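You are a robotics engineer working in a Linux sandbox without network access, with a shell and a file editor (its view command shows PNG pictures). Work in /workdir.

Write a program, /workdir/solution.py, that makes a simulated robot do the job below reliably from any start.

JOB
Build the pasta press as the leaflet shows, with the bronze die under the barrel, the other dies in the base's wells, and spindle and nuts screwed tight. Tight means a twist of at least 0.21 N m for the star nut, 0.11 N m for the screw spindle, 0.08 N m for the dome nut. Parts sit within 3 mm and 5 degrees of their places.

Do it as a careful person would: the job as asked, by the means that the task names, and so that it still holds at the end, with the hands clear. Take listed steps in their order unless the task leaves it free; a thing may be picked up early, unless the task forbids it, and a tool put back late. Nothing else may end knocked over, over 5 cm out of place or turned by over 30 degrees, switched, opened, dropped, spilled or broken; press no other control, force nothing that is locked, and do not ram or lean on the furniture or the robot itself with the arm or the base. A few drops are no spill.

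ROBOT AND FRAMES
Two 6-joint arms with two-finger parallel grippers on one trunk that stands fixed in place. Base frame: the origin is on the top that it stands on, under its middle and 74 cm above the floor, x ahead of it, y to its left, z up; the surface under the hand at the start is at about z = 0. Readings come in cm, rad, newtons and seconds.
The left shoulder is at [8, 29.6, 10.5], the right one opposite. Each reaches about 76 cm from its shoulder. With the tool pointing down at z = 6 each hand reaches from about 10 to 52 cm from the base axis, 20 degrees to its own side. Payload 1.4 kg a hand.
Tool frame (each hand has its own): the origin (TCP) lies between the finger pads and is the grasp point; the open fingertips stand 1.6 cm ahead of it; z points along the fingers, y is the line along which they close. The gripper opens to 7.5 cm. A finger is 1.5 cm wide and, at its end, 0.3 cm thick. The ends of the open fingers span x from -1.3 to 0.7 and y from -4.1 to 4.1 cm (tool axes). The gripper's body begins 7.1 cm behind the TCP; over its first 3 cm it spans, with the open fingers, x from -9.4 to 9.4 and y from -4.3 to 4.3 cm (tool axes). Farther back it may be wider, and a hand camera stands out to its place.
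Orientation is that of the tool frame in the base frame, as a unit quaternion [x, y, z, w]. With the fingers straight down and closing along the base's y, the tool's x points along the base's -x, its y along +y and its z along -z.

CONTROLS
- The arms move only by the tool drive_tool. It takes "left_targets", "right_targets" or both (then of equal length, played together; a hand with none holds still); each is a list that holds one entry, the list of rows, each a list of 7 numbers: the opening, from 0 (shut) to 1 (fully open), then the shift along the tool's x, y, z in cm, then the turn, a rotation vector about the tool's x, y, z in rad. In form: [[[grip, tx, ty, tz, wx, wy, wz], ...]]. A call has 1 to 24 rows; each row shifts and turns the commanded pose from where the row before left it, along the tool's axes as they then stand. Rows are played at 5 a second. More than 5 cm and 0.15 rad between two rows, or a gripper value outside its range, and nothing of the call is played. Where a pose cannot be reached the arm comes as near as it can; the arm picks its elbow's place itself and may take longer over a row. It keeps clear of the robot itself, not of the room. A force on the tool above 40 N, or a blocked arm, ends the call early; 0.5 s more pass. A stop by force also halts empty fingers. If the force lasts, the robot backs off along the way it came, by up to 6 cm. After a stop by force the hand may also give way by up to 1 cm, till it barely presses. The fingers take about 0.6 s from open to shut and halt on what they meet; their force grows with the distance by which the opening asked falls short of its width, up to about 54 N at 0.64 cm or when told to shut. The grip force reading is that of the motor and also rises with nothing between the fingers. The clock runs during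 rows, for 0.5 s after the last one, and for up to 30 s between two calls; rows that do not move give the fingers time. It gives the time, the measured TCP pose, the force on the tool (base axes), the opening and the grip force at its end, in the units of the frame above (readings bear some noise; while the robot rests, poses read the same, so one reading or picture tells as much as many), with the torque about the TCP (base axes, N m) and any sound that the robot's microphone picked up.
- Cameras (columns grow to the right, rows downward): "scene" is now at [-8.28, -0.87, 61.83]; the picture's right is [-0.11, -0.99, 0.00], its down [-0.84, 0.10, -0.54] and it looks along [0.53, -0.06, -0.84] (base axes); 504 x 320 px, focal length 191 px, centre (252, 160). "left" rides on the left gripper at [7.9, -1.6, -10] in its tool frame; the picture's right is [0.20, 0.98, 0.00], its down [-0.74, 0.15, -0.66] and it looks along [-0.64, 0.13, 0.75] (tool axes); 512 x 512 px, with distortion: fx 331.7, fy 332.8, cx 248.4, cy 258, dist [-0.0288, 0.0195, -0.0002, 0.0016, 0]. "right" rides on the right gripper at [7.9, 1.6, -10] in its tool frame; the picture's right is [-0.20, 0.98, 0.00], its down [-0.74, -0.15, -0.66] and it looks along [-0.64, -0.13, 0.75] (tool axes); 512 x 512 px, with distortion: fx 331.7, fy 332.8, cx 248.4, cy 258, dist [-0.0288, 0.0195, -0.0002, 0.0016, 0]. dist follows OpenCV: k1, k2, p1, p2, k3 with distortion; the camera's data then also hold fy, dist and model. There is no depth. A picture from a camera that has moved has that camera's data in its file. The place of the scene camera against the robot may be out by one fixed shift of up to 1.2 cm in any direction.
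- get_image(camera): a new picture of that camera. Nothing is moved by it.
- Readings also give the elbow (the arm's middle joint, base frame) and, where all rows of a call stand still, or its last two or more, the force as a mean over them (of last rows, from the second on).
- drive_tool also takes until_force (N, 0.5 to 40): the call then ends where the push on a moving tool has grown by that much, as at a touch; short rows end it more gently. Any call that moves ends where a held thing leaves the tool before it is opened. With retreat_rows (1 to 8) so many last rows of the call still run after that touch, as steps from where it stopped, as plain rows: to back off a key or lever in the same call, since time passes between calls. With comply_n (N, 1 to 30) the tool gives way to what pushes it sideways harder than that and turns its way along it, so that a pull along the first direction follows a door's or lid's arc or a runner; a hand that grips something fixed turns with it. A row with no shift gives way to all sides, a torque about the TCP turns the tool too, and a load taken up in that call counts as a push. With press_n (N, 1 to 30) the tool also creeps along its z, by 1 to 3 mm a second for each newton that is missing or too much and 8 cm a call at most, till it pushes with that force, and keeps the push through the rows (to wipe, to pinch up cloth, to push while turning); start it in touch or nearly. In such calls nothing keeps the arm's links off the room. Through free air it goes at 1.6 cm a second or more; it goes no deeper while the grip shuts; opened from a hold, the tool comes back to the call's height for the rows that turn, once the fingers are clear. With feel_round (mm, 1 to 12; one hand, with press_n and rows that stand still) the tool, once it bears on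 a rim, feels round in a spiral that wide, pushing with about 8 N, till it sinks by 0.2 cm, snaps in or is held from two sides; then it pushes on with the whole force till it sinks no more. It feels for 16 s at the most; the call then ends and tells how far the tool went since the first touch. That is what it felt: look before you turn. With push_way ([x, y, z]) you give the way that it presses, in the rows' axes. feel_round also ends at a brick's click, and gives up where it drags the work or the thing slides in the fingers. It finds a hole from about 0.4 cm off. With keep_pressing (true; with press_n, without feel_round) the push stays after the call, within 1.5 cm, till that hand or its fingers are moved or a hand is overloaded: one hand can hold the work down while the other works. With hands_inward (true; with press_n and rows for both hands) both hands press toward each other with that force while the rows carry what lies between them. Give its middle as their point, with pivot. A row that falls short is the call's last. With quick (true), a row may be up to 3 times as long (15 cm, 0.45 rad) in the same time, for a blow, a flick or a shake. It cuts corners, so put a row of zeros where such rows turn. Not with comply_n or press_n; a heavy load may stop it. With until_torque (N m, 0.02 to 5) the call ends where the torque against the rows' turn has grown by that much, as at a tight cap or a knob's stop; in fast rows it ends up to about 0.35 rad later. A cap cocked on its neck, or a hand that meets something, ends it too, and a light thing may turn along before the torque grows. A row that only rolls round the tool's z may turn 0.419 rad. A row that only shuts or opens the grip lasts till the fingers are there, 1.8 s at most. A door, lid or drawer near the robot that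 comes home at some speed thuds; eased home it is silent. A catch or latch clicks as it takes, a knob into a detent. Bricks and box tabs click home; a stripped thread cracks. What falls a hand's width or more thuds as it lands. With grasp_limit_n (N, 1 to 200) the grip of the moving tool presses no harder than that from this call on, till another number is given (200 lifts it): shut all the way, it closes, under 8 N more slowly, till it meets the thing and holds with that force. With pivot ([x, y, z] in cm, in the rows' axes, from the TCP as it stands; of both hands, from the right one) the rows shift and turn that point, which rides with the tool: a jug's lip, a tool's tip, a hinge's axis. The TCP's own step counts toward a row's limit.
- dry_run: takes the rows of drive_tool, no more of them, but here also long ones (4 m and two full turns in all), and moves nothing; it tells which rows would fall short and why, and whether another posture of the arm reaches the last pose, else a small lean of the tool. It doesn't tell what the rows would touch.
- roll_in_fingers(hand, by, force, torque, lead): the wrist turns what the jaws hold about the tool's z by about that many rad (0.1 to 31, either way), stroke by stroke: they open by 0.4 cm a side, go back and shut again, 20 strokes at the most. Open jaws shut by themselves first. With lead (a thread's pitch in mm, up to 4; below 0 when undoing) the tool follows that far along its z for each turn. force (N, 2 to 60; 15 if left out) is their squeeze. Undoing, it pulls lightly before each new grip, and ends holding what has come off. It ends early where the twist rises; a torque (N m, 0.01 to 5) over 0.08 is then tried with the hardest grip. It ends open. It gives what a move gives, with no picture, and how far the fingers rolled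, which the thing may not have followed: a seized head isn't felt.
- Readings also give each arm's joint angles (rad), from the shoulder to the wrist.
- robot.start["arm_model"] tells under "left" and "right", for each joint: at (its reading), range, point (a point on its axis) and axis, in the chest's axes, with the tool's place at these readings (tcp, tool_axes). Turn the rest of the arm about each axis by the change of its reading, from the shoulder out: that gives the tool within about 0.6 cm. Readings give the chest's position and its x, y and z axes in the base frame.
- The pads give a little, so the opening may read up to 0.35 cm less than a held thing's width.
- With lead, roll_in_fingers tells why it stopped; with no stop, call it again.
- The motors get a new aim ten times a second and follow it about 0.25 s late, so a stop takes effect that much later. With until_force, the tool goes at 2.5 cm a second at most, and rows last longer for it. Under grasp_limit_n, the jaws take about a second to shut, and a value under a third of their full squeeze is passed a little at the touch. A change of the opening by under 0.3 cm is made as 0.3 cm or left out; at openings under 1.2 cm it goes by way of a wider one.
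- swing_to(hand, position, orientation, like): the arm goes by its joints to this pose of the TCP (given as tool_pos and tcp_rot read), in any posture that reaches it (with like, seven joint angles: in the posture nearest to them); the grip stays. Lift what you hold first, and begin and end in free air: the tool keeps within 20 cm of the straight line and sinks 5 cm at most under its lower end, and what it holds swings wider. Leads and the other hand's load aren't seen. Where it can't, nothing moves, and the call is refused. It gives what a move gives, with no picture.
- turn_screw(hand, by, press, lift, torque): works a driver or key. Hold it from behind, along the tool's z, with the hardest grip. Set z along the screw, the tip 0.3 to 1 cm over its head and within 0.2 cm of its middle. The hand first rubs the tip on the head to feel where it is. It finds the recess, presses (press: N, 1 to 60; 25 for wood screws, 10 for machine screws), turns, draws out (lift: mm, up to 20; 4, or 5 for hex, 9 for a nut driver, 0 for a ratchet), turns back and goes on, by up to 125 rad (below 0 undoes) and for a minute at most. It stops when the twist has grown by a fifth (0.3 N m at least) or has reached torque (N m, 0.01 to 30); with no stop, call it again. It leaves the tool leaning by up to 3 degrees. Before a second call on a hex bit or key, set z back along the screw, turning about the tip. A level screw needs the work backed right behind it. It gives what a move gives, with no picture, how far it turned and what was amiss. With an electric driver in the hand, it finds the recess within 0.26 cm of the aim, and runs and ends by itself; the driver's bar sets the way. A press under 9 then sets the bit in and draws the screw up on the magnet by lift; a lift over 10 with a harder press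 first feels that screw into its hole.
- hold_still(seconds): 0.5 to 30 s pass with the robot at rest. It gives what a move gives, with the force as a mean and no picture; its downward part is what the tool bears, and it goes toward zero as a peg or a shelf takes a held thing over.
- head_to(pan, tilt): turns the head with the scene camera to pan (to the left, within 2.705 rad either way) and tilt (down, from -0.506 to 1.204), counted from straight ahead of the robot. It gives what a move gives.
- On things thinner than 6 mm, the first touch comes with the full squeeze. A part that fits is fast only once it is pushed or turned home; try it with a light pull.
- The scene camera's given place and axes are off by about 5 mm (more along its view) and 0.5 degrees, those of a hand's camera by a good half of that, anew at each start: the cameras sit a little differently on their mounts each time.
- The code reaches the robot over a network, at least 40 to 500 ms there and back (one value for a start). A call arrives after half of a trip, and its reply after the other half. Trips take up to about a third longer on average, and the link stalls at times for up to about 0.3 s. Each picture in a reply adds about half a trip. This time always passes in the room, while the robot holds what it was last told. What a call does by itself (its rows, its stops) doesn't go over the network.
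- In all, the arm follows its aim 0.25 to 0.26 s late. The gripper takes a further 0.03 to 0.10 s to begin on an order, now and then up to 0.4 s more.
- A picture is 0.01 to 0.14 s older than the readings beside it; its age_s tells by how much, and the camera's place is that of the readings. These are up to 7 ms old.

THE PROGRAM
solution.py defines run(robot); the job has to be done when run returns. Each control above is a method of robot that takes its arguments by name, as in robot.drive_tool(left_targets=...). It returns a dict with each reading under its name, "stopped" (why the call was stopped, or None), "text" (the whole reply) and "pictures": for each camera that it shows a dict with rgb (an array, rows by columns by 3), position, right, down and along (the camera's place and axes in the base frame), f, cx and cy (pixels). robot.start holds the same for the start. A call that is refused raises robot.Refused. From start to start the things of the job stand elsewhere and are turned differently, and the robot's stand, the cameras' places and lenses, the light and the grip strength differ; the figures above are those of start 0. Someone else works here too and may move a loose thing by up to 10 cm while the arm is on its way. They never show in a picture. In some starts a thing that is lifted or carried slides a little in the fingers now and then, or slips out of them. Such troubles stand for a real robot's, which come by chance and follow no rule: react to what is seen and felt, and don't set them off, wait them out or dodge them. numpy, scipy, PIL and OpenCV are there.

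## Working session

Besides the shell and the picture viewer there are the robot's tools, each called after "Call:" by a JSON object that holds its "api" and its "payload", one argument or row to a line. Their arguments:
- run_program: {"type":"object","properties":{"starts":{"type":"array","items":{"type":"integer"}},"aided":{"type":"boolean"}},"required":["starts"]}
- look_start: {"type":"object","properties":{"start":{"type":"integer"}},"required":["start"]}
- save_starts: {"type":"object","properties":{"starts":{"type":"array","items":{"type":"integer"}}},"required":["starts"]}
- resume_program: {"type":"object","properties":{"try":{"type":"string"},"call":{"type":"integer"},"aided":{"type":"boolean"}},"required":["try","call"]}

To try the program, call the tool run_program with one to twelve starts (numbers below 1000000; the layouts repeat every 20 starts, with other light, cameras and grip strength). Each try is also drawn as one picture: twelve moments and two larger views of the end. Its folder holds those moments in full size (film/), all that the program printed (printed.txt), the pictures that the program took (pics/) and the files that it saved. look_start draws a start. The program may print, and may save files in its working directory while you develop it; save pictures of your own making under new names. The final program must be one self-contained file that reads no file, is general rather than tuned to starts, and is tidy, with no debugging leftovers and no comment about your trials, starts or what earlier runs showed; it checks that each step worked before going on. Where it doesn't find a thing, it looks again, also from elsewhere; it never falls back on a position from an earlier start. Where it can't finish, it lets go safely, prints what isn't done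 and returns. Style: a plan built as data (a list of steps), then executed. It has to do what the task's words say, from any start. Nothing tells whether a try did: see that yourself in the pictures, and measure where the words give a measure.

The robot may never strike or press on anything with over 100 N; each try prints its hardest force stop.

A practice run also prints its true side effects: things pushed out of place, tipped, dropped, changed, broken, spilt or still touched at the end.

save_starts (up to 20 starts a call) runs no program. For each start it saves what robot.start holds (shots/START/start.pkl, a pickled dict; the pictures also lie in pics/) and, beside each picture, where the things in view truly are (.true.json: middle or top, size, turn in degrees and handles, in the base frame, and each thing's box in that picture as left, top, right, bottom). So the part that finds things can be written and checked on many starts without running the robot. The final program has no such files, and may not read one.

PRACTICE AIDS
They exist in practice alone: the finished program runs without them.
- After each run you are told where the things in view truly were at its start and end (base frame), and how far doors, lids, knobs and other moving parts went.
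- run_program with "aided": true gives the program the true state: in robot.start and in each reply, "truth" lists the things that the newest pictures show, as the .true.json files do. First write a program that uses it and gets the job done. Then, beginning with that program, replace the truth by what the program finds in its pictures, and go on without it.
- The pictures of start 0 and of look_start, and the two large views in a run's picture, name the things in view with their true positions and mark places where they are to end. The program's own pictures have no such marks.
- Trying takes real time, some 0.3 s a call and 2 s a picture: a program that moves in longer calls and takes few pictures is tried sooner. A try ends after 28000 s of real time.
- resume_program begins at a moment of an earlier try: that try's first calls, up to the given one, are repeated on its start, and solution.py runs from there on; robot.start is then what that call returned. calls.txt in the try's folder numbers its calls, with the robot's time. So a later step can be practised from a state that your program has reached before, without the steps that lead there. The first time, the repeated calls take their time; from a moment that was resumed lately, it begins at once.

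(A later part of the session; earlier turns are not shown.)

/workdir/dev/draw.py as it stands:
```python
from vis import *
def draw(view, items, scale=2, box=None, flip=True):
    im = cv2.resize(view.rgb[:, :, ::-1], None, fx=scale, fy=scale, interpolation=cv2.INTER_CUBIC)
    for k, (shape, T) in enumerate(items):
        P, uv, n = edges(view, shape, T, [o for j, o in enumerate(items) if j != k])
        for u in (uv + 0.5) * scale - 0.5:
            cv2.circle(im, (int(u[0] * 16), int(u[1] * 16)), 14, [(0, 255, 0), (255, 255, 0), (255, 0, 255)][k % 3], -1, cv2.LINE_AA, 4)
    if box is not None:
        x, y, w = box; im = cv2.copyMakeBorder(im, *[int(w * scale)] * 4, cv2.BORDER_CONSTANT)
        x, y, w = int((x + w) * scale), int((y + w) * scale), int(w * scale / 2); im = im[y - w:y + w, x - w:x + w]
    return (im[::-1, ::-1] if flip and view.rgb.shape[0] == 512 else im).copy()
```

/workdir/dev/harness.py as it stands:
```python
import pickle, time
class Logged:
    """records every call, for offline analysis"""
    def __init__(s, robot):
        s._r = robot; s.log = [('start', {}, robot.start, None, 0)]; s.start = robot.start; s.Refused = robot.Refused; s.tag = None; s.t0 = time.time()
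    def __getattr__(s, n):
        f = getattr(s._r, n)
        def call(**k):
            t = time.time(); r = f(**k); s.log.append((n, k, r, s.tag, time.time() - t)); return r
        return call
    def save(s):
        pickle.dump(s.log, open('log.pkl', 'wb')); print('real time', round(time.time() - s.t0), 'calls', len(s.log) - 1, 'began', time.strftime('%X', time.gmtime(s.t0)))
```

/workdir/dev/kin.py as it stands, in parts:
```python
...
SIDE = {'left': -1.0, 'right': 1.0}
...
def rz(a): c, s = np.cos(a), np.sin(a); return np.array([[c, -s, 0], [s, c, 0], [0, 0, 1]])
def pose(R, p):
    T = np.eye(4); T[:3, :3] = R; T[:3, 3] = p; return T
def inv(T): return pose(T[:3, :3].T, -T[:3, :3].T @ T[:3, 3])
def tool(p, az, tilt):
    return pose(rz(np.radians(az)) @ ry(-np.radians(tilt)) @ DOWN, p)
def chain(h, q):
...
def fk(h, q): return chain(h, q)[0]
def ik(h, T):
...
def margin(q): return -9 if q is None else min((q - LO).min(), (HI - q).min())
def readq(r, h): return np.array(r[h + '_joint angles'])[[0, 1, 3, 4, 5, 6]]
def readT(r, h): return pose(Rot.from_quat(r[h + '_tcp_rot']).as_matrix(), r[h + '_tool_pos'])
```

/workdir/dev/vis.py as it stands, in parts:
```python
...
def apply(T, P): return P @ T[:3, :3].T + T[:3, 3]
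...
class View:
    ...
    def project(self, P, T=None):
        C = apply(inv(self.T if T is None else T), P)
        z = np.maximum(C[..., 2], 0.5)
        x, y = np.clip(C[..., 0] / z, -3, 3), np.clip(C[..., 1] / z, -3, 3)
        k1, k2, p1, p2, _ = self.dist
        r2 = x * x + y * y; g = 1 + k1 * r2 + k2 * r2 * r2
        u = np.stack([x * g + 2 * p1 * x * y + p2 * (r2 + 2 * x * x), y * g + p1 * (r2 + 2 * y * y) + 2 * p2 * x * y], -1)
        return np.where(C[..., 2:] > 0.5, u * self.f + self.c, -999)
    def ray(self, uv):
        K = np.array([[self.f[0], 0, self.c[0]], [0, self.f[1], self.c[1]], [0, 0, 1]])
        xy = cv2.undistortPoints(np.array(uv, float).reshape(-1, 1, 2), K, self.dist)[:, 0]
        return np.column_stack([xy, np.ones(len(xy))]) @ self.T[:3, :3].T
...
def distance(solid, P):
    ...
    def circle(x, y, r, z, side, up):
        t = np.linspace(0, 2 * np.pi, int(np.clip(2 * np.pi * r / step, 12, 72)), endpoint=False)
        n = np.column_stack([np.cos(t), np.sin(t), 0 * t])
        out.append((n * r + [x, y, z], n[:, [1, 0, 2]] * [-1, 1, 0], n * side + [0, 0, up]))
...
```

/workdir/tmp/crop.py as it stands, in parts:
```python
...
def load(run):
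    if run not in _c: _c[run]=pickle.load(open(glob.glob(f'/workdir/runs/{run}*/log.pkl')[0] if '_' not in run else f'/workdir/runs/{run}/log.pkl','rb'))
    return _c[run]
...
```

View /workdir/tmp/m0.png

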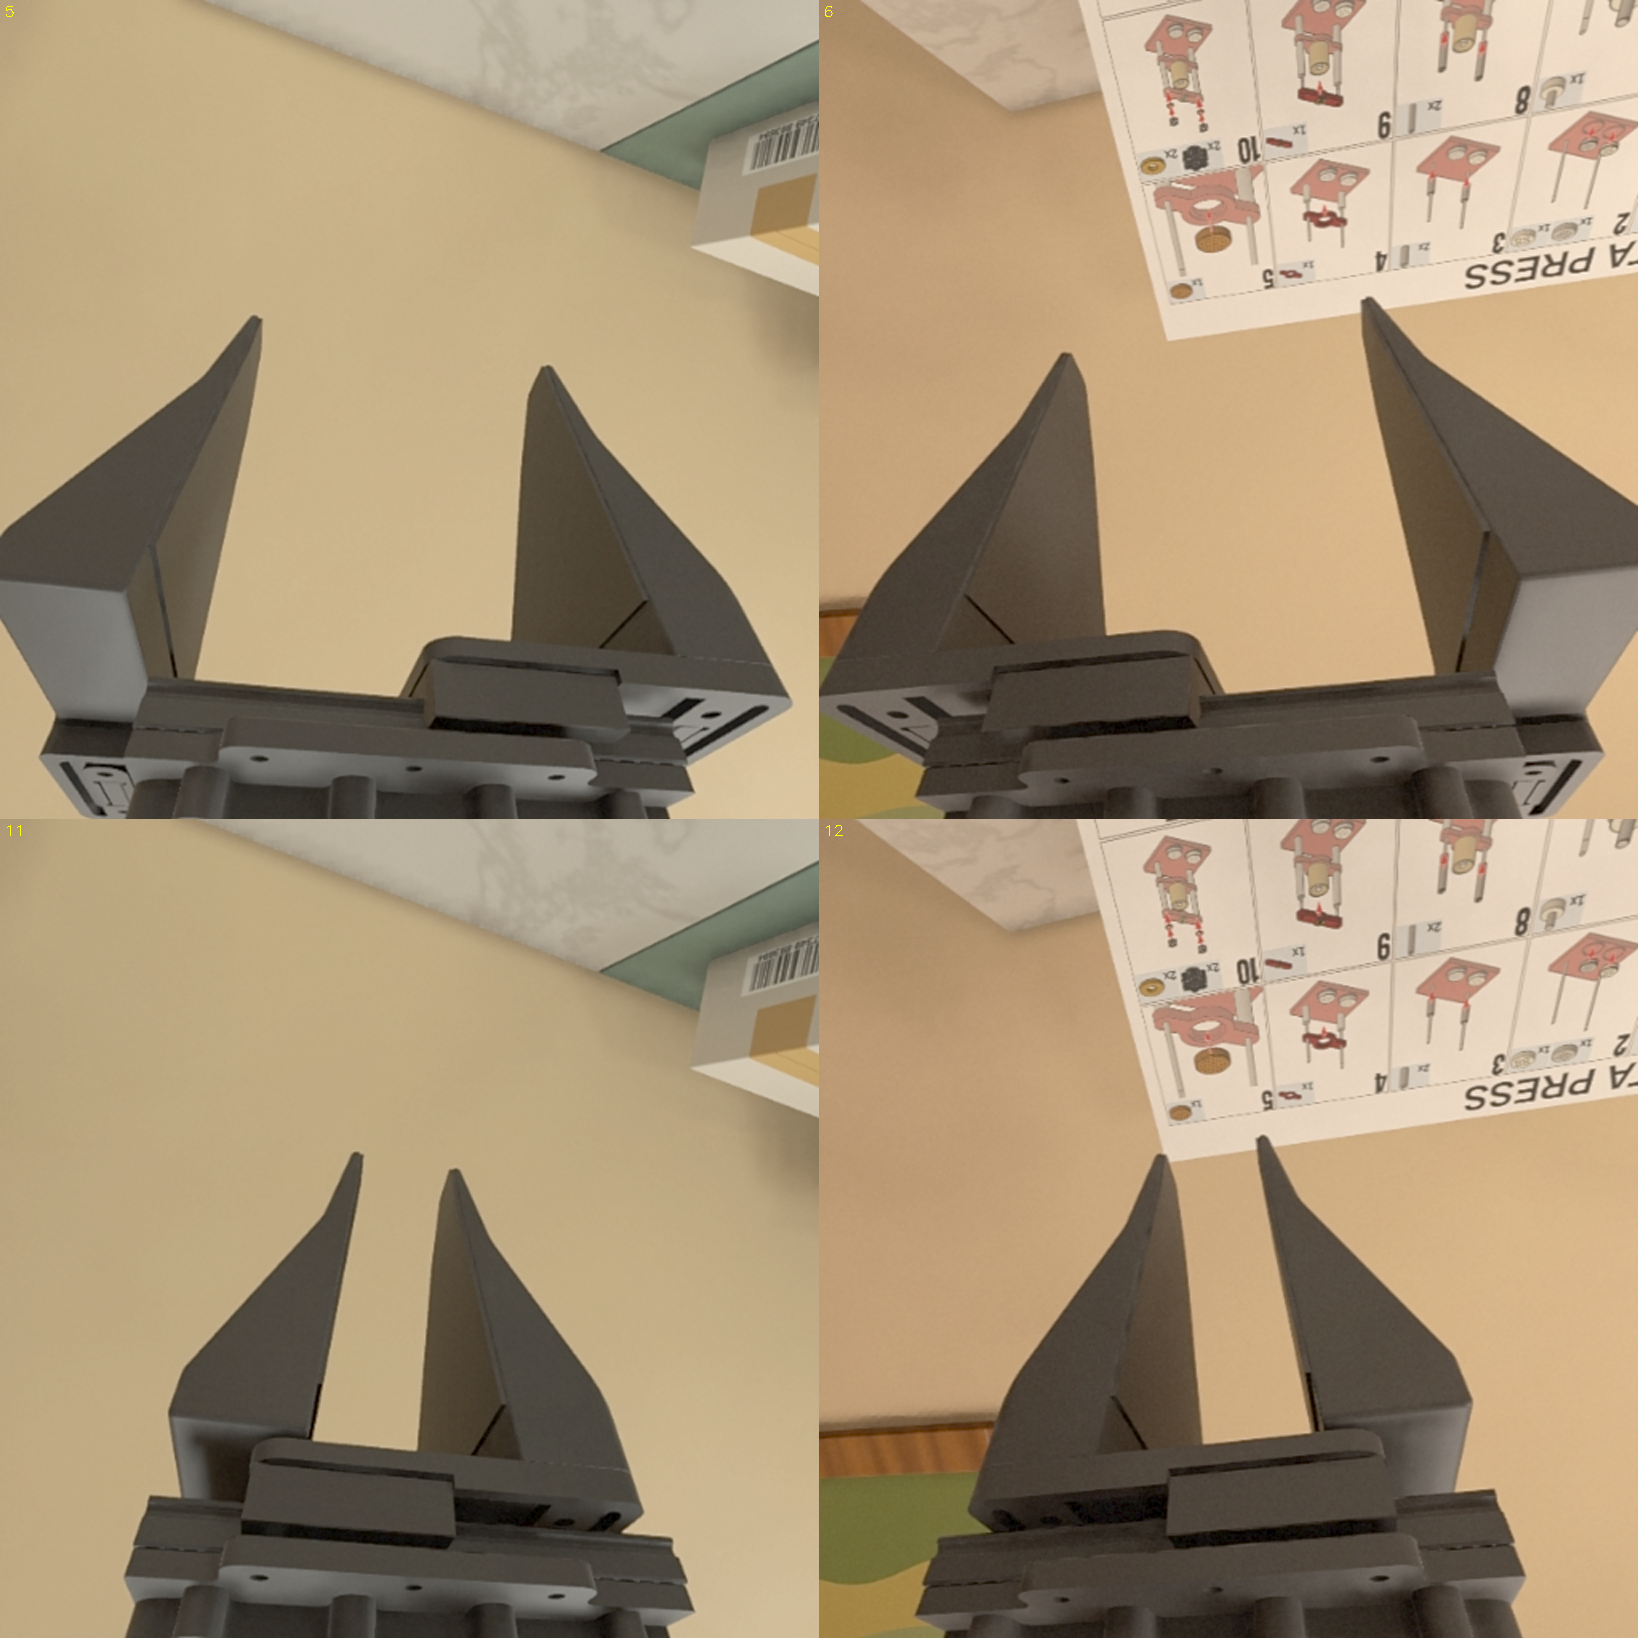

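View /workdir/tmp/m1.png

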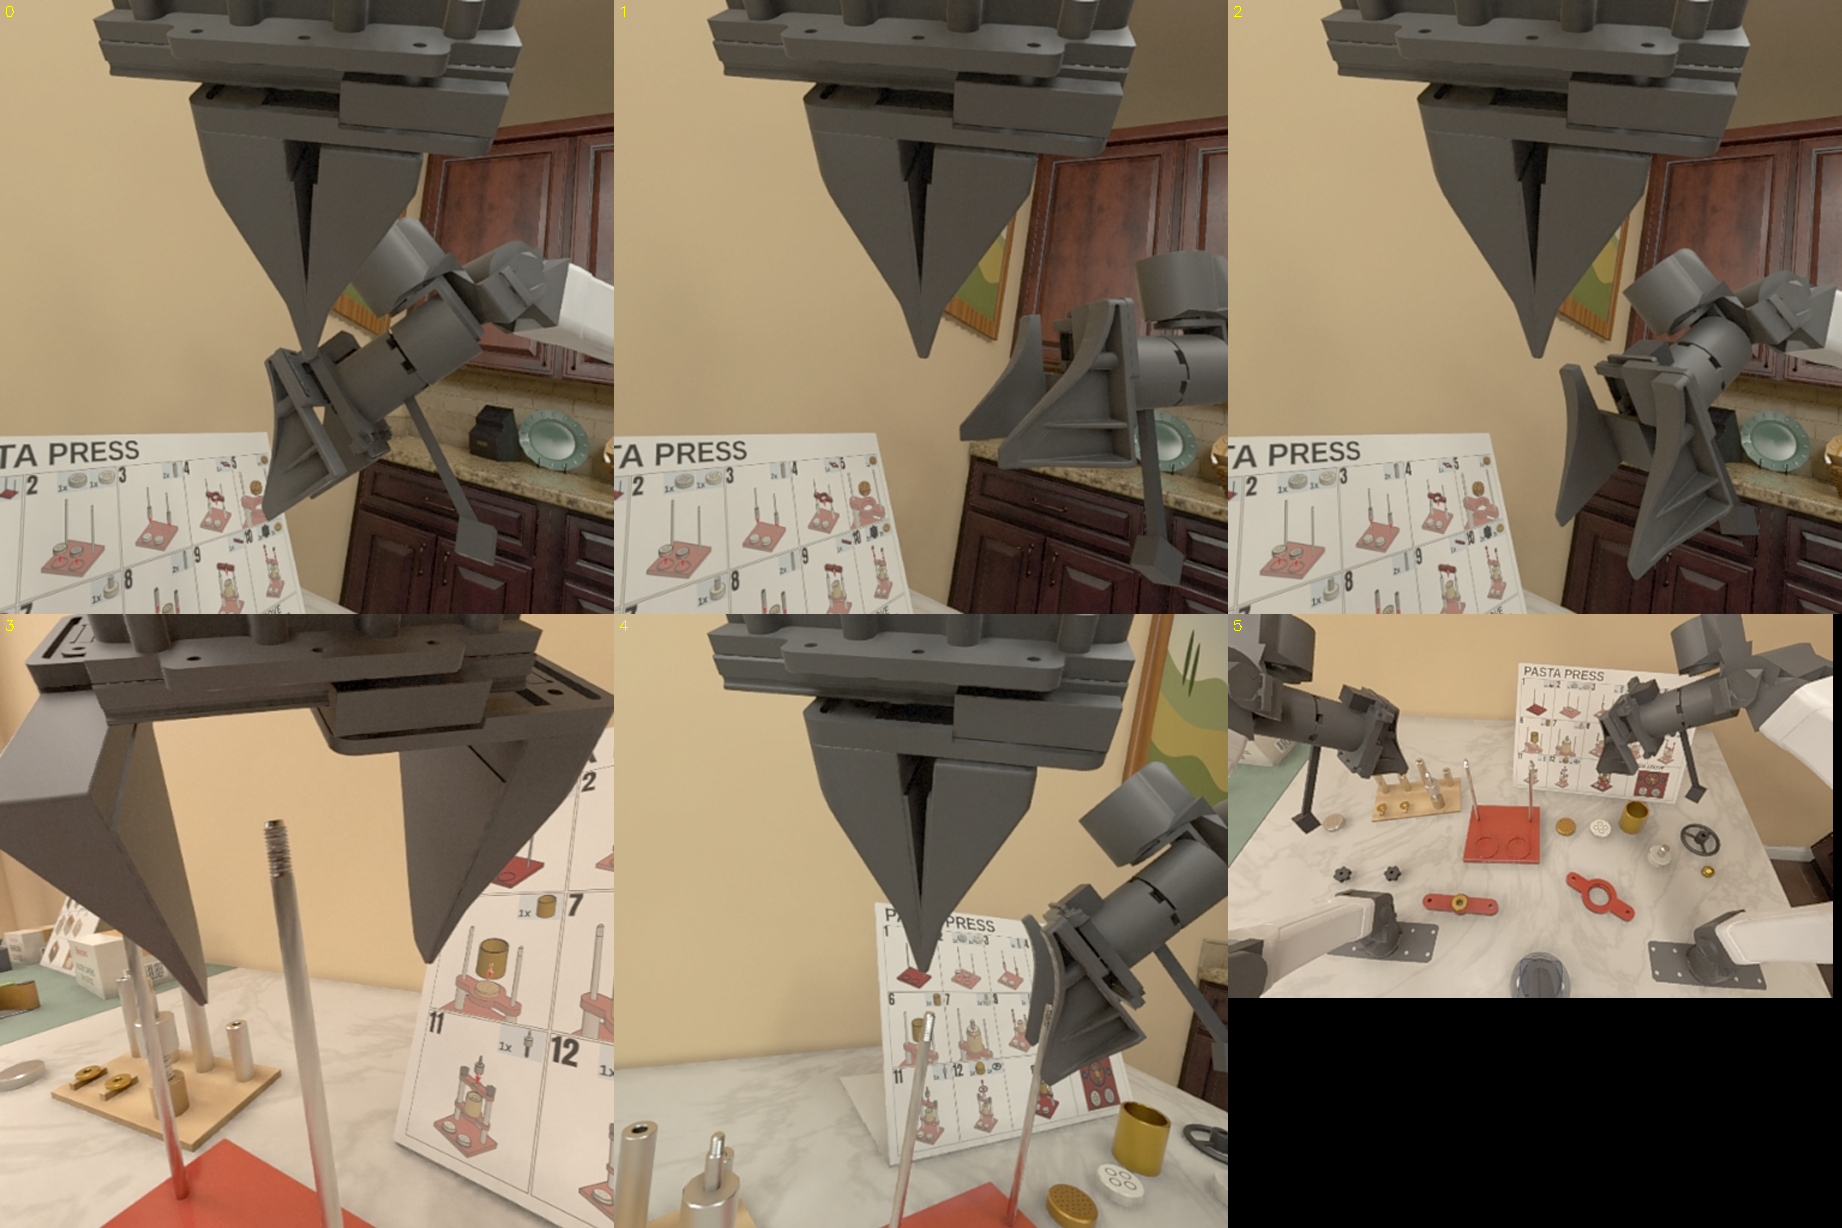

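```bash
cd /workdir; cat > tmp/t.py <<'E'
import sys; sys.path[:0]=['dev','tmp']
from draw import *; from crop import *
np.set_printoptions(precision=2,suppress=True,linewidth=200)
r='007_start41'; L=load(r)
for h,i in (('left',5),('right',6)):
    v=View(pic(r,i)[1]); M=inv(readT(L[4][2],h))@v.T; print(np.round(M,4).tolist())
v=View(pic(r,5)[1]); v.T=inv(readT(L[4][2],'left'))@v.T
def tri(a,b,s):
    da,db=v.ray((np.array([a,b])+.5)/1.6-.5); o=v.T[:3,3]
    oa,ob=o-[0,s*3.75,0],o-[0,s*1.15,0]
    t=np.linalg.lstsq(np.column_stack([da,-db]),ob-oa,rcond=None)[0]
    return (oa+t[0]*da+ob+t[1]*db)/2, np.linalg.norm(oa+t[0]*da-ob-t[1]*db)
for n,a,b,s in [('tipA',(257,317),(358,334),-1),('kinkA',(205,378),(324,396),-1),('outA',(8,527),(185,548),-1),('padA',(152,545),(319,565),-1),('tipB',(547,366),(455,350),1),('farB',(529,398),(441,381),1),('kinkB',(597,438),(491,421),1),('outB',(728,580),(603,569),1),('plateB',(792,702),(644,695),1),('padB',(646,601),(503,586),1),('plateinB',(430,645),(252,625),1)]:
    print(n,*tri(a,b,s))
for uv,s in [((262,347),-1),((195,680),-1),((512,640),1),((529,398),1),((547,366),1),((260,317),-1),((125,590),-1),((680,655),1),((150,680),-1)]:
    d=v.ray((np.array([uv])+.5)/1.6-.5)[0]; o=v.T[:3,3]; print(uv,o+d*(s*3.75-o[1])/d[1])
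# side view of the right gripper
v=View(pic(r,19)[1]); T=readT(L[17][2],'right'); v.T=inv(T)@v.T
im=cv2.resize((255*(v.rgb[:,:,::-1]/255.)**.5).astype(np.uint8),None,fx=4,fy=4,interpolation=cv2.INTER_CUBIC)[::-1,::-1].copy()
for x in range(-14,12,2):
    for z in range(-26,4,2):
        u=2047-((v.project(np.array([x,0,z]))+.5)*4-.5); cv2.circle(im,tuple(u.astype(int)),3 if x and z else 5,(0,255,0) if x and z else (0,0,255),-1)
cv2.imwrite('tmp/m0.png',im[650:1950,750:2048])
E
python3 tmp/t.py
```

```text
[[0.2021, -0.7378, -0.644, 7.8174], [0.9794, 0.1522, 0.1329, -1.4818], [-0.0001, -0.6576, 0.7534, -10.1108], [0.0, 0.0, 0.0, 1.0]]
[[-0.2037, -0.7378, -0.6436, 7.8399], [0.979, -0.1531, -0.1343, 1.8055], [0.0005, -0.6574, 0.7535, -10.1746], [0.0, 0.0, 0.0, 1.0]]
tipA [0.22 0.2  1.62] 0.010674313876661849
kinkA [ 0.13 -0.41 -0.96] 0.015236410098754328
outA [ 0.29 -2.16 -5.3 ] 0.004432849794292757
padA [ 0.28 -0.06 -5.31] 0.0012217160284721544
tipB [0.26 0.5  1.6 ] 0.0030022215021699157
farB [-0.82  0.39  1.55] 0.06669770518914274
kinkB [ 0.34  1.09 -1.17] 0.007390086334491153
outB [ 0.19  2.83 -4.62] 0.07060239894506656
plateB [ 0.22  2.79 -6.84] 0.0871442563691631
padB [ 0.4   0.69 -5.38] 0.013748880544832035
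plateinB [ 0.37 -3.2  -6.47] 0.029711167956405184
(262, 347) [-2.29 -3.75  3.84]
(195, 680) [-7.09 -3.75 -4.41]
(512, 640) [-3.85  3.75 -4.12]
(529, 398) [-0.24  3.75  0.71]
(547, 366) [0.93 3.75 0.58]
(260, 317) [-0.82 -3.75  3.23]
(125, 590) [ 0.82 -3.75 -6.38]
(680, 655) [ 1.54  3.75 -6.87]
(150, 680) [-2.24 -3.75 -6.33]
```

View /workdir/tmp/m0.png

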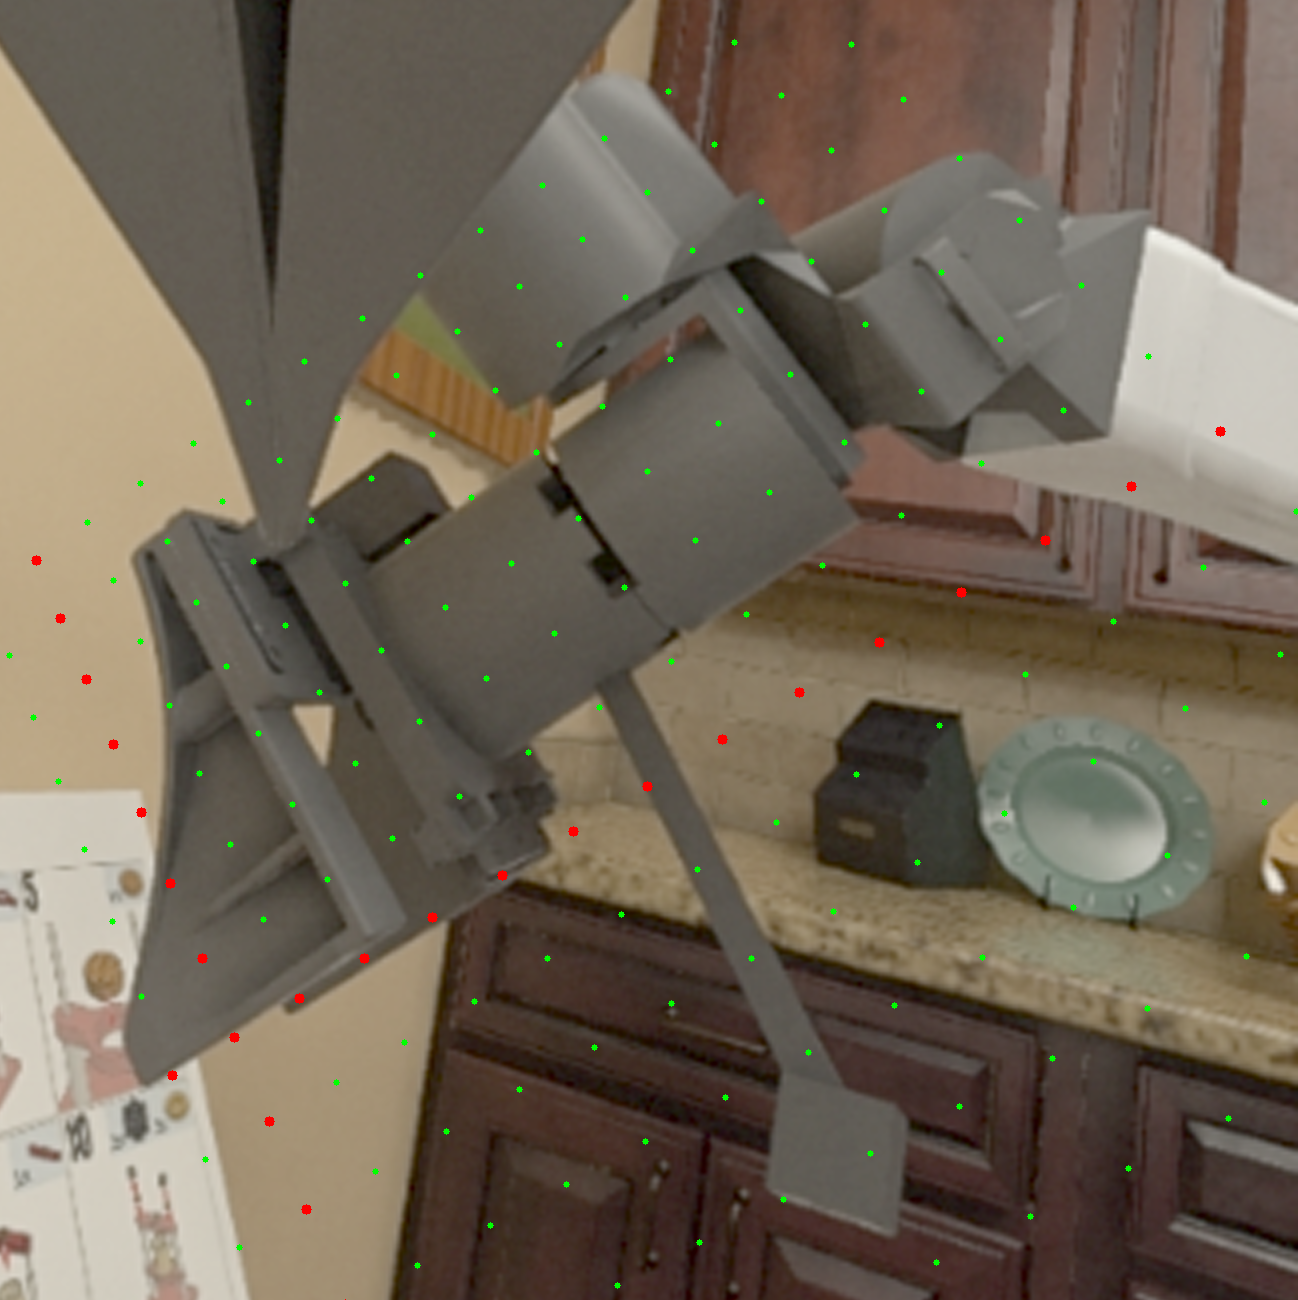

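```bash
cd /workdir
cat > dev/body.py <<'E'
from vis import *

def lattice(corners, step):
    """Points over the faces of a block given by its eight corners (2 x 2 x 2 x 3)."""
    C = np.array(corners, float)
    n = [int(np.ceil(np.linalg.norm(np.diff(C, axis=k), axis=3).max() / step)) + 1 for k in range(3)]
    U = np.stack(np.meshgrid(*[np.linspace(0, 1, m) for m in n], indexing='ij'), -1).reshape(-1, 3)
    U = U[((U == 0) | (U == 1)).any(1)]
    W = np.stack([1 - U, U], 2)
    return np.einsum('ni,nj,nk,ijkc->nc', W[:, 0], W[:, 1], W[:, 2], C)

# Cuts through a finger: z along the tool, x of the back edge, thickness.
FINGER = [(1.6, -0.9, 0.3), (-1.0, -2.8, 0.75), (-4.9, -6.8, 2.5), (-6.8, -9.0, 2.6)]
FINGER_BLOCKS = [np.array([[[[x, y, z] for x in (0.3, back)] for y in (0, thick)] for z, back, thick in pair]) for pair in zip(FINGER, FINGER[1:])]
RAIL_BLOCK = np.array([[[[x, y, z] for x in (0.4, -9.0)] for y in (-4.3, 4.3)] for z in (-6.0, -9.3)])
FINGER_POINTS = np.concatenate([lattice(b, s) for b, s in zip(FINGER_BLOCKS, (0.7, 1.1, 1.4))])
RAIL_POINTS = lattice(RAIL_BLOCK, 1.5)

def hand_balls(h, width):
    """The hand as balls (x, y, z, radius) in the tool frame."""
    s = SIDE[h]
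    fingers = np.concatenate([(FINGER_POINTS + [0, width / 2, 0]) * [1, k, 1] for k in (-1, 1)] + [RAIL_POINTS])
    motor = [[-4.4, 0, z, 3.0] for z in (-10, -12, -14, -16.5)] + [[-8.5, 0, -11, 1.8]]
    stalk = [[x, s * 1.6 * (x + 4.4) / 13, -11.5, 0.9] for x in np.arange(-1, 8, 1.2)] + [[8.7, s * 1.7, -10.9, 1.9]]
    return np.concatenate([np.column_stack([fingers, np.zeros(len(fingers))]), motor, stalk])

def arm_balls(h, q):
    """Upper arm, forearm and wrist as balls in the base frame."""
    T, J, A = chain(h, q)
    def run(a, b, r, n): return np.column_stack([a + np.linspace(0, 1, n)[:, None] * (b - a), np.full(n, r)])
    out = A[4] * -SIDE[h]
    return np.concatenate([run(J[1], J[2], 4.2, 8), run(J[2], J[3], 4.4, 9), run(J[3], J[4], 3.6, 3), run(J[4] + 5 * out, J[4] + 7 * out, 3.6, 2)])

def hide_hand(view, tool_pose, width, grow=5):
    for block in [(b + [0, width / 2, 0]) * [1, k, 1] for b in FINGER_BLOCKS for k in (-1, 1)] + [RAIL_BLOCK, RAIL_BLOCK - [0, 0, 2]]:
        hull = cv2.convexHull(np.round(view.project(apply(tool_pose, block.reshape(-1, 3)))).astype(np.int32))
        cv2.fillConvexPoly(view.free, hull, 0)
        cv2.polylines(view.free, [hull], True, 0, grow)
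    view.maps = None

def clearance(balls, things):
    """Least distance between balls in the base frame and things given as (shape, pose)."""
    best = 99.0
    for shape, T in things:
        P = apply(inv(T), balls[:, :3])
        for solid in shape:
            if solid[0] != 'hole': best = min(best, (distance(solid, P) - balls[:, 3]).min())
    return best

def rows(A, poses, grips):
    out = []
    for B, g in zip(poses, grips):
        D = inv(A) @ B
        out.append([float(g)] + D[:3, 3].tolist() + Rot.from_matrix(D[:3, :3]).as_rotvec().tolist()); A = B
    return out
E
cat > dev/shapes0.py <<'E'
from body import *
def press(t=1.2,rx_=3.5,ry_=6.2,wx=-4,wy=3.6,ro=2.9,ri=2.55,wh=0.4,hx=7.75,hy=8.5,z0=0.0,rr=0.4,top=21.6): return [('box',0,0,hx,hy,z0,t)]+[('cyl',rx_,s*ry_,rr,0,t,top) for s in(-1,1)]+[('cyl',wx,s*wy,ro,ri,t,t+wh) for s in (-1,1)]
def truth_things(truth):
    out=[]
    for t in truth:
        T=pose(rz(np.radians(t['yaw'])),[*t['centre'][:2],0]); s=t['size']
        if t['name']=='press base': out.append((press(),T@pose(rz(np.pi/2),[0,0,0])))
        else: out.append(([('box',0,0,s[0]/2,s[1]/2,0,t['foot_top_z'][1]+(3 if 'pillar' in t['name'] else 0))],T))
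    return out
E
cat > solution.py <<'E'
import sys; sys.path.insert(0,'/workdir/dev')
from shapes0 import *
from harness import Logged
def run(robot):
    robot=Logged(robot)
    try: go(robot)
    finally: robot.save()
def go(robot):
    rng=np.random.default_rng(int(robot.start['pictures']['scene']['f']*10))
    C={h:readT(robot.start,h) for h in SIDE}; Q={h:readq(robot.start,h) for h in SIDE}
    things=truth_things(robot.start['truth']); P=things[0][1]
    things.append(([('box',35,0,22,100,0,30)],P)); things.append(([('cyl',-3,0,8,0,0,70)],np.eye(4)))
    things+=[([('cyl',6,y,6,0,0,13)],np.eye(4)) for y in (-30,30)]
    def clear(h,q):
        T=fk(h,q); B=hand_balls(h,7.5); B[:,:3]=apply(T,B[:,:3]); A=arm_balls(h,q)
        o='left' if h=='right' else 'right'; O=np.concatenate([arm_balls(o,Q[o]),A[:12]]); 
        d=(np.linalg.norm(B[::5,None,:3]-O[None,:,:3],axis=2)-O[:,3]).min()
        return min(clearance(np.concatenate([B,A[12:]]),things),(B[:,2]-B[:,3]).min()-3,d-1)
    def path(h,q):
        n=int(np.abs(q-Q[h]).max()/0.07)+2
        return [Q[h]+(q-Q[h])*t for t in np.linspace(0,1,n)[1:]]
    def move(h,q,g=1.0):
        Ts=[fk(h,x) for x in path(h,q)]+[fk(h,q)]*2
        for i in range(0,len(Ts),24):
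            S=Ts[i:i+24]; r=robot.drive_tool(**{h+'_targets':[rows(C[h],S,[g]*len(S))]}); C[h]=S[-1]
            if r['stopped'] or 'reach' in r['text']: print(r['stopped'],[k for k in r if 'reach' in k])
        Q[h]=q
    park={h:ik(h,tool([22,-42*SIDE[h],26],-30*SIDE[h],40)) for h in SIDE}
    for h in SIDE:
        p=C[h][:3,3]; az=np.degrees(np.arctan2(p[1]+30*SIDE[h],p[0]-6))
        move(h,ik(h,tool(p+[0,0,3],az,5))); move(h,ik(h,tool(p+[0,0,9],az,25))); move(h,park[h])
        robot.get_image(camera=h)
    robot.get_image(camera='scene')
    corners=apply(P,np.array([[x,y,1.2] for x in (-7.7,7.7) for y in (-8.5,8.5)]+[[3.5,6.2,12],[3.5,-6.2,12]]))
    for h in SIDE:
        v=View(robot.start['pictures'][h]); X=inv(readT(robot.start,h))@v.T; n=0
        for k in range(20000):
            az=rng.uniform(-110,110); d=rng.uniform(4,26); a=np.radians(az+rng.uniform(-25,25))
            T=tool(P[:3,3]+[-d*np.cos(a),-d*np.sin(a),rng.uniform(6,30)],az,rng.uniform(0,60)); q=ik(h,T)
            if margin(q)<0.1: continue
            v.T=T@X; uv=v.project(corners)
            if ((uv>5)&(uv<[507,400])).all(1).sum()<5: continue
            if np.abs(q-Q[h]).max()>1.6 or any(clear(h,x)<2.5 for x in path(h,q)[::-2]): continue
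            move(h,q,rng.choice([1.0,0.0])); robot.get_image(camera=h); n+=1
            if n==22: break
        for k in range(3000):
            q=Q[h]+rng.normal(0,0.4,6)*(k>0)
            if margin(q)>0.1 and all(clear(h,x)>2.5 for x in path(h,q)) and all(clear(h,q+(park[h]-q)*t)>2.5 for t in np.linspace(0,1,20)):
                move(h,q); move(h,park[h]); break
        print(h,n)
E
```

```text
(no output)
```

Call:
{"api": "run_program", "payload": {
  "starts": [1,21,40,9,6,13],
  "aided": true
}}

```text
start 1: the program ran to its end; ended at 211 s after 103 calls; force stops 0; side effects: none; picture: runs/008_start1/film.png
truly, at the start (base frame, cm): press base middle [31.0, 10.1, 10.8], turned -87.0 degrees; short pillar middle [42.7, 36.8, 3.6], turned -77.0 degrees; long pillar middle [41.5, 42.2, 5.6], turned -77.0 degrees; brass washer middle [35.5, 40.8, 1.8], turned -77.0 degrees; short pillar middle [45.2, 26.1, 3.6], turned -77.0 degrees; long pillar middle [43.9, 31.4, 5.6], turned -77.0 degrees; brass washer middle [36.7, 35.4, 1.8], turned -77.0 degrees; die plate middle [17.4, -11.3, 0.7], turned -121.0 degrees; crosshead bar middle [13.4, 16.6, 1.1], turned -91.0 degrees; bronze die middle [34.0, -4.5, 0.7], turned -110.0 degrees; white die middle [34.0, -12.7, 0.7], turned -85.0 degrees; brass barrel middle [36.3, -20.2, 3.1], turned -91.0 degrees; nylon piston middle [27.4, -25.3, 2.5], turned -108.0 degrees; hand wheel middle [33.0, -35.9, 1.2], turned -86.0 degrees; star nut middle [18.8, 32.4, 1.0], turned -78.0 degrees; screw spindle middle [38.2, 27.4, 6.8], turned -77.0 degrees
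truly, at the end (base frame, cm): press base middle [31.0, 10.1, 10.8], turned -87.0 degrees; short pillar middle [42.7, 36.8, 3.6], turned -77.0 degrees; long pillar middle [41.5, 42.2, 5.6], turned -77.0 degrees; brass washer middle [35.5, 40.8, 1.8], turned -77.0 degrees; short pillar middle [45.2, 26.1, 3.6], turned -77.0 degrees; long pillar middle [43.9, 31.4, 5.6], turned -77.0 degrees; brass washer middle [36.7, 35.4, 1.8], turned -77.0 degrees; die plate middle [17.4, -11.3, 0.7], turned -121.0 degrees; crosshead bar middle [13.4, 16.6, 1.1], turned -91.0 degrees; bronze die middle [34.0, -4.5, 0.7], turned -110.0 degrees; white die middle [34.0, -12.7, 0.7], turned -85.0 degrees; steel die middle [31.0, 51.2, 0.7], turned -66.0 degrees; brass barrel middle [36.3, -20.2, 3.1], turned -91.0 degrees; nylon piston middle [27.4, -25.3, 2.5], turned -108.0 degrees; hand wheel middle [33.0, -35.9, 1.2], turned -86.0 degrees; star nut middle [18.8, 32.4, 1.0], turned -78.0 degrees
left 22
right 22
real time 349 calls 103 began 08:58:05

start 21: the program ran to its end; ended at 178 s after 103 calls; force stops 0; side effects: none; picture: runs/008_start21/film.png
truly, at the start (base frame, cm): press base middle [31.0, 10.1, 10.8], turned -87.0 degrees; short pillar middle [42.7, 36.8, 3.6], turned -77.0 degrees; long pillar middle [41.5, 42.2, 5.6], turned -77.0 degrees; brass washer middle [35.5, 40.8, 1.8], turned -77.0 degrees; short pillar middle [45.2, 26.1, 3.6], turned -77.0 degrees; long pillar middle [43.9, 31.4, 5.6], turned -77.0 degrees; brass washer middle [36.7, 35.4, 1.8], turned -77.0 degrees; die plate middle [17.4, -11.3, 0.7], turned -121.0 degrees; crosshead bar middle [13.4, 16.6, 1.1], turned -91.0 degrees; bronze die middle [34.0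, -4.5, 0.7], turned -110.0 degrees; white die middle [34.0, -12.7, 0.7], turned -85.0 degrees; brass barrel middle [36.3, -20.2, 3.1], turned -91.0 degrees; nylon piston middle [27.4, -25.3, 2.5], turned -108.0 degrees; hand wheel middle [33.0, -35.9, 1.2], turned -86.0 degrees; star nut middle [18.8, 32.4, 1.0], turned -78.0 degrees; screw spindle middle [38.2, 27.4, 6.8], turned -77.0 degrees
truly, at the end (base frame, cm): press base middle [31.0, 10.1, 10.8], turned -87.0 degrees; short pillar middle [42.7, 36.8, 3.6], turned -77.0 degrees; long pillar middle [41.5, 42.2, 5.6], turned -77.0 degrees; brass washer middle [35.5, 40.8, 1.8], turned -77.0 degrees; short pillar middle [45.2, 26.1, 3.6], turned -77.0 degrees; long pillar middle [43.9, 31.4, 5.6], turned -77.0 degrees; brass washer middle [36.7, 35.4, 1.8], turned -77.0 degrees; die plate middle [17.4, -11.3, 0.7], turned -121.0 degrees; crosshead bar middle [13.4, 16.6, 1.1], turned -91.0 degrees; bronze die middle [34.0, -4.5, 0.7], turned -110.0 degrees; white die middle [34.0, -12.7, 0.7], turned -85.0 degrees; steel die middle [31.0, 51.2, 0.7], turned -66.0 degrees; brass barrel middle [36.3, -20.2, 3.1], turned -91.0 degrees; nylon piston middle [27.4, -25.3, 2.5], turned -108.0 degrees; hand wheel middle [33.0, -35.9, 1.2], turned -86.0 degrees; star nut middle [18.8, 32.4, 1.0], turned -78.0 degrees
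left 22
right 22
real time 295 calls 103 began 08:58:48

start 40: the program ran to its end; ended at 108 s after 55 calls; force stops 0; side effects: none; picture: runs/008_start40/film.png
truly, at the start (base frame, cm): press base middle [33.1, -17.1, 10.8], turned -59.0 degrees; short pillar middle [38.2, 12.0, 3.6], turned -48.0 degrees; long pillar middle [34.5, 16.1, 5.6], turned -48.0 degrees; brass washer middle [29.9, 11.9, 1.8], turned -48.0 degrees; short pillar middle [45.5, 3.8, 3.6], turned -48.0 degrees; long pillar middle [41.8, 7.9, 5.6], turned -48.0 degrees; brass washer middle [33.6, 7.8, 1.8], turned -48.0 degrees; die plate middle [46.2, -34.2, 0.7], turned -50.0 degrees; crosshead bar middle [15.5, -5.6, 1.1], turned -63.0 degrees; bronze die middle [50.2, -22.6, 0.7], turned -54.0 degrees; white die middle [55.1, -27.1, 0.7], turned -45.0 degrees; steel die middle [15.0, 25.2, 0.7], turned -28.0 degrees; brass barrel middle [60.3, -33.7, 3.1], turned -41.0 degrees; nylon piston middle [43.0, -43.8, 2.5], turned -56.0 degrees; hand wheel middle [67.8, -43.2, 1.2], turned -41.0 degrees; star nut middle [21.6, 7.8, 1.0], turned -68.0 degrees
truly, at the end (base frame, cm): press base middle [33.1, -17.1, 10.8], turned -59.0 degrees; short pillar middle [38.2, 12.0, 3.6], turned -48.0 degrees; long pillar middle [34.5, 16.1, 5.6], turned -48.0 degrees; brass washer middle [29.9, 11.9, 1.8], turned -48.0 degrees; short pillar middle [45.5, 3.8, 3.6], turned -48.0 degrees; long pillar middle [41.8, 7.9, 5.6], turned -48.0 degrees; brass washer middle [33.6, 7.8, 1.8], turned -48.0 degrees; die plate middle [46.2, -34.2, 0.7], turned -50.0 degrees; crosshead bar middle [15.5, -5.6, 1.1], turned -63.0 degrees; bronze die middle [50.2, -22.6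, 0.7], turned -54.0 degrees; white die middle [55.1, -27.1, 0.7], turned -45.0 degrees; steel die middle [15.0, 25.2, 0.7], turned -28.0 degrees; brass barrel middle [60.3, -33.7, 3.1], turned -41.0 degrees; nylon piston middle [43.0, -43.8, 2.5], turned -56.0 degrees; hand wheel middle [67.8, -43.2, 1.2], turned -41.0 degrees; star nut middle [21.6, 7.8, 1.0], turned -68.0 degrees
left 0
right 22
real time 221 calls 55 began 08:58:07

start 9: the program ran to its end; ended at 105 s after 58 calls; force stops 0; side effects: none; picture: runs/008_start9/film.png
truly, at the start (base frame, cm): press base middle [23.9, 14.0, 10.8], turned -100.0 degrees; short pillar middle [36.3, 39.0, 3.6], turned -95.0 degrees; long pillar middle [36.8, 44.5, 5.6], turned -95.0 degrees; brass washer middle [30.6, 45.0, 1.8], turned -95.0 degrees; short pillar middle [35.4, 28.0, 3.6], turned -95.0 degrees; long pillar middle [35.9, 33.5, 5.6], turned -95.0 degrees; brass washer middle [30.1, 39.5, 1.8], turned -95.0 degrees; die plate middle [12.9, -5.9, 0.7], turned -88.0 degrees; crosshead bar middle [19.0, 36.2, 1.1], turned -98.0 degrees; bronze die middle [31.1, -0.1, 0.7], turned -91.0 degrees; white die middle [23.4, -9.0, 0.7], turned -74.0 degrees; brass barrel middle [33.0, -17.4, 3.1], turned -72.0 degrees; nylon piston middle [15.9, -17.8, 2.5], turned -92.0 degrees; hand wheel middle [30.3, -30.8, 1.2], turned -99.0 degrees; star nut middle [14.1, 48.4, 1.0], turned -104.0 degrees; star nut middle [7.1, 44.9, 1.0], turned -115.0 degrees
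truly, at the end (base frame, cm): press base middle [23.9, 14.0, 10.8], turned -100.0 degrees; short pillar middle [36.3, 39.0, 3.6], turned -95.0 degrees; long pillar middle [36.8, 44.5, 5.6], turned -95.0 degrees; brass washer middle [30.6, 45.0, 1.8], turned -95.0 degrees; short pillar middle [35.4, 28.0, 3.6], turned -95.0 degrees; long pillar middle [35.9, 33.5, 5.6], turned -95.0 degrees; brass washer middle [30.1, 39.5, 1.8], turned -95.0 degrees; die plate middle [12.9, -5.9, 0.7], turned -88.0 degrees; crosshead bar middle [19.0, 36.2, 1.1], turned -98.0 degrees; bronze die middle [31.1, -0.1, 0.7], turned -91.0 degrees; white die middle [23.4, -9.0, 0.7], turned -74.0 degrees; steel die middle [29.3, 56.0, 0.7], turned -104.0 degrees; brass barrel middle [33.0, -17.4, 3.1], turned -72.0 degrees; nylon piston middle [15.9, -17.8, 2.5], turned -92.0 degrees; hand wheel middle [30.3, -30.8, 1.2], turned -99.0 degrees; star nut middle [14.1, 48.4, 1.0], turned -104.0 degrees
None ['left hand out of reach, approached as far as the arm can']
left 22
right 0
real time 204 calls 58 began 08:58:55

start 6: the program ran to its end; ended at 194 s after 103 calls; force stops 0; side effects: none; picture: runs/008_start6/film.png
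truly, at the start (base frame, cm): press base middle [33.9, 10.4, 10.8], turned -82.0 degrees; short pillar middle [46.3, 36.8, 3.6], turned -88.0 degrees; long pillar middle [46.1, 42.3, 5.6], turned -88.0 degrees; brass washer middle [39.9, 42.1, 1.8], turned -88.0 degrees; short pillar middle [46.7, 25.8, 3.6], turned -88.0 degrees; long pillar middle [46.5, 31.3, 5.6], turned -88.0 degrees; brass washer middle [40.1, 36.6, 1.8], turned -88.0 degrees; die plate middle [15.2, -11.2, 0.7], turned -98.0 degrees; crosshead bar middle [26.8, 31.1, 1.1], turned -76.0 degrees; bronze die middle [39.9, -4.6, 0.7], turned -94.0 degrees; white die middle [40.2, -12.6, 0.7], turned -51.0 degrees; steel die middle [38.6, 51.5, 0.7], turned -84.0 degrees; brass barrel middle [35.6, -22.6, 3.1], turned -95.0 degrees; nylon piston middle [25.4, -16.3, 2.5], turned -60.0 degrees; hand wheel middle [37.8, -34.1, 1.2], turned -114.0 degrees; star nut middle [11.2, 42.1, 1.0], turned -67.0 degrees
truly, at the end (base frame, cm): press base middle [33.9, 10.4, 10.8], turned -82.0 degrees; short pillar middle [46.3, 36.8, 3.6], turned -88.0 degrees; long pillar middle [46.1, 42.3, 5.6], turned -88.0 degrees; short pillar middle [46.7, 25.8, 3.6], turned -88.0 degrees; long pillar middle [46.5, 31.3, 5.6], turned -88.0 degrees; die plate middle [15.2, -11.2, 0.7], turned -98.0 degrees; crosshead bar middle [26.8, 31.1, 1.1], turned -76.0 degrees; bronze die middle [39.9, -4.6, 0.7], turned -94.0 degrees; white die middle [40.2, -12.6, 0.7], turned -51.0 degrees; steel die middle [38.6, 51.5, 0.7], turned -84.0 degrees; brass barrel middle [35.6, -22.6, 3.1], turned -95.0 degrees; nylon piston middle [25.4, -16.3, 2.5], turned -60.0 degrees; hand wheel middle [37.8, -34.1, 1.2], turned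 -114.0 degrees; star nut middle [26.1, 53.9, 1.0], turned -58.0 degrees; screw spindle middle [40.1, 28.4, 6.8], turned -88.0 degrees; dome nut middle [27.7, -34.1, 1.0], turned -109.0 degrees
left 22
right 22
real time 336 calls 103 began 08:58:05

start 13: the program ran to its end; ended at 222 s after 102 calls; force stops 0; side effects: none; picture: runs/008_start13/film.png
truly, at the start (base frame, cm): press base middle [31.3, 9.1, 10.8], turned -89.0 degrees; short pillar middle [41.3, 35.4, 3.6], turned -91.0 degrees; long pillar middle [41.4, 40.9, 5.6], turned -91.0 degrees; brass washer middle [35.2, 40.9, 1.8], turned -91.0 degrees; short pillar middle [41.2, 24.4, 3.6], turned -91.0 degrees; long pillar middle [41.3, 29.9, 5.6], turned -91.0 degrees; brass washer middle [35.1, 35.4, 1.8], turned -91.0 degrees; die plate middle [16.8, -10.0, 0.7], turned -53.0 degrees; crosshead bar middle [23.0, 30.5, 1.1], turned -65.0 degrees; bronze die middle [36.9, -5.2, 0.7], turned -91.0 degrees; white die middle [39.4, -13.9, 0.7], turned -122.0 degrees; steel die middle [42.4, 51.5, 0.7], turned -64.0 degrees; brass barrel middle [33.8, -22.3, 3.1], turned -85.0 degrees; nylon piston middle [16.8, -23.6, 2.5], turned -106.0 degrees; hand wheel middle [33.7, -35.9, 1.2], turned -76.0 degrees; screw spindle middle [34.7, 27.2, 6.8], turned -91.0 degrees
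truly, at the end (base frame, cm): press base middle [31.3, 9.1, 10.8], turned -89.0 degrees; short pillar middle [41.3, 35.4, 3.6], turned -91.0 degrees; long pillar middle [41.4, 40.9, 5.6], turned -91.0 degrees; brass washer middle [35.2, 40.9, 1.8], turned -91.0 degrees; short pillar middle [41.2, 24.4, 3.6], turned -91.0 degrees; long pillar middle [41.3, 29.9, 5.6], turned -91.0 degrees; brass washer middle [35.1, 35.4, 1.8], turned -91.0 degrees; die plate middle [16.8, -10.0, 0.7], turned -53.0 degrees; crosshead bar middle [23.0, 30.5, 1.1], turned -65.0 degrees; bronze die middle [36.9, -5.2, 0.7], turned -91.0 degrees; white die middle [39.4, -13.9, 0.7], turned -122.0 degrees; steel die middle [42.4, 51.5, 0.7], turned -64.0 degrees; brass barrel middle [33.8, -22.3, 3.1], turned -85.0 degrees; nylon piston middle [16.8, -23.6, 2.5], turned -106.0 degrees; hand wheel middle [33.7, -35.9, 1.2], turned -76.0 degrees; star nut middle [31.8, 47.5, 1.0], turned -60.0 degrees
left 22
right 22
real time 368 calls 102 began 08:58:07
```

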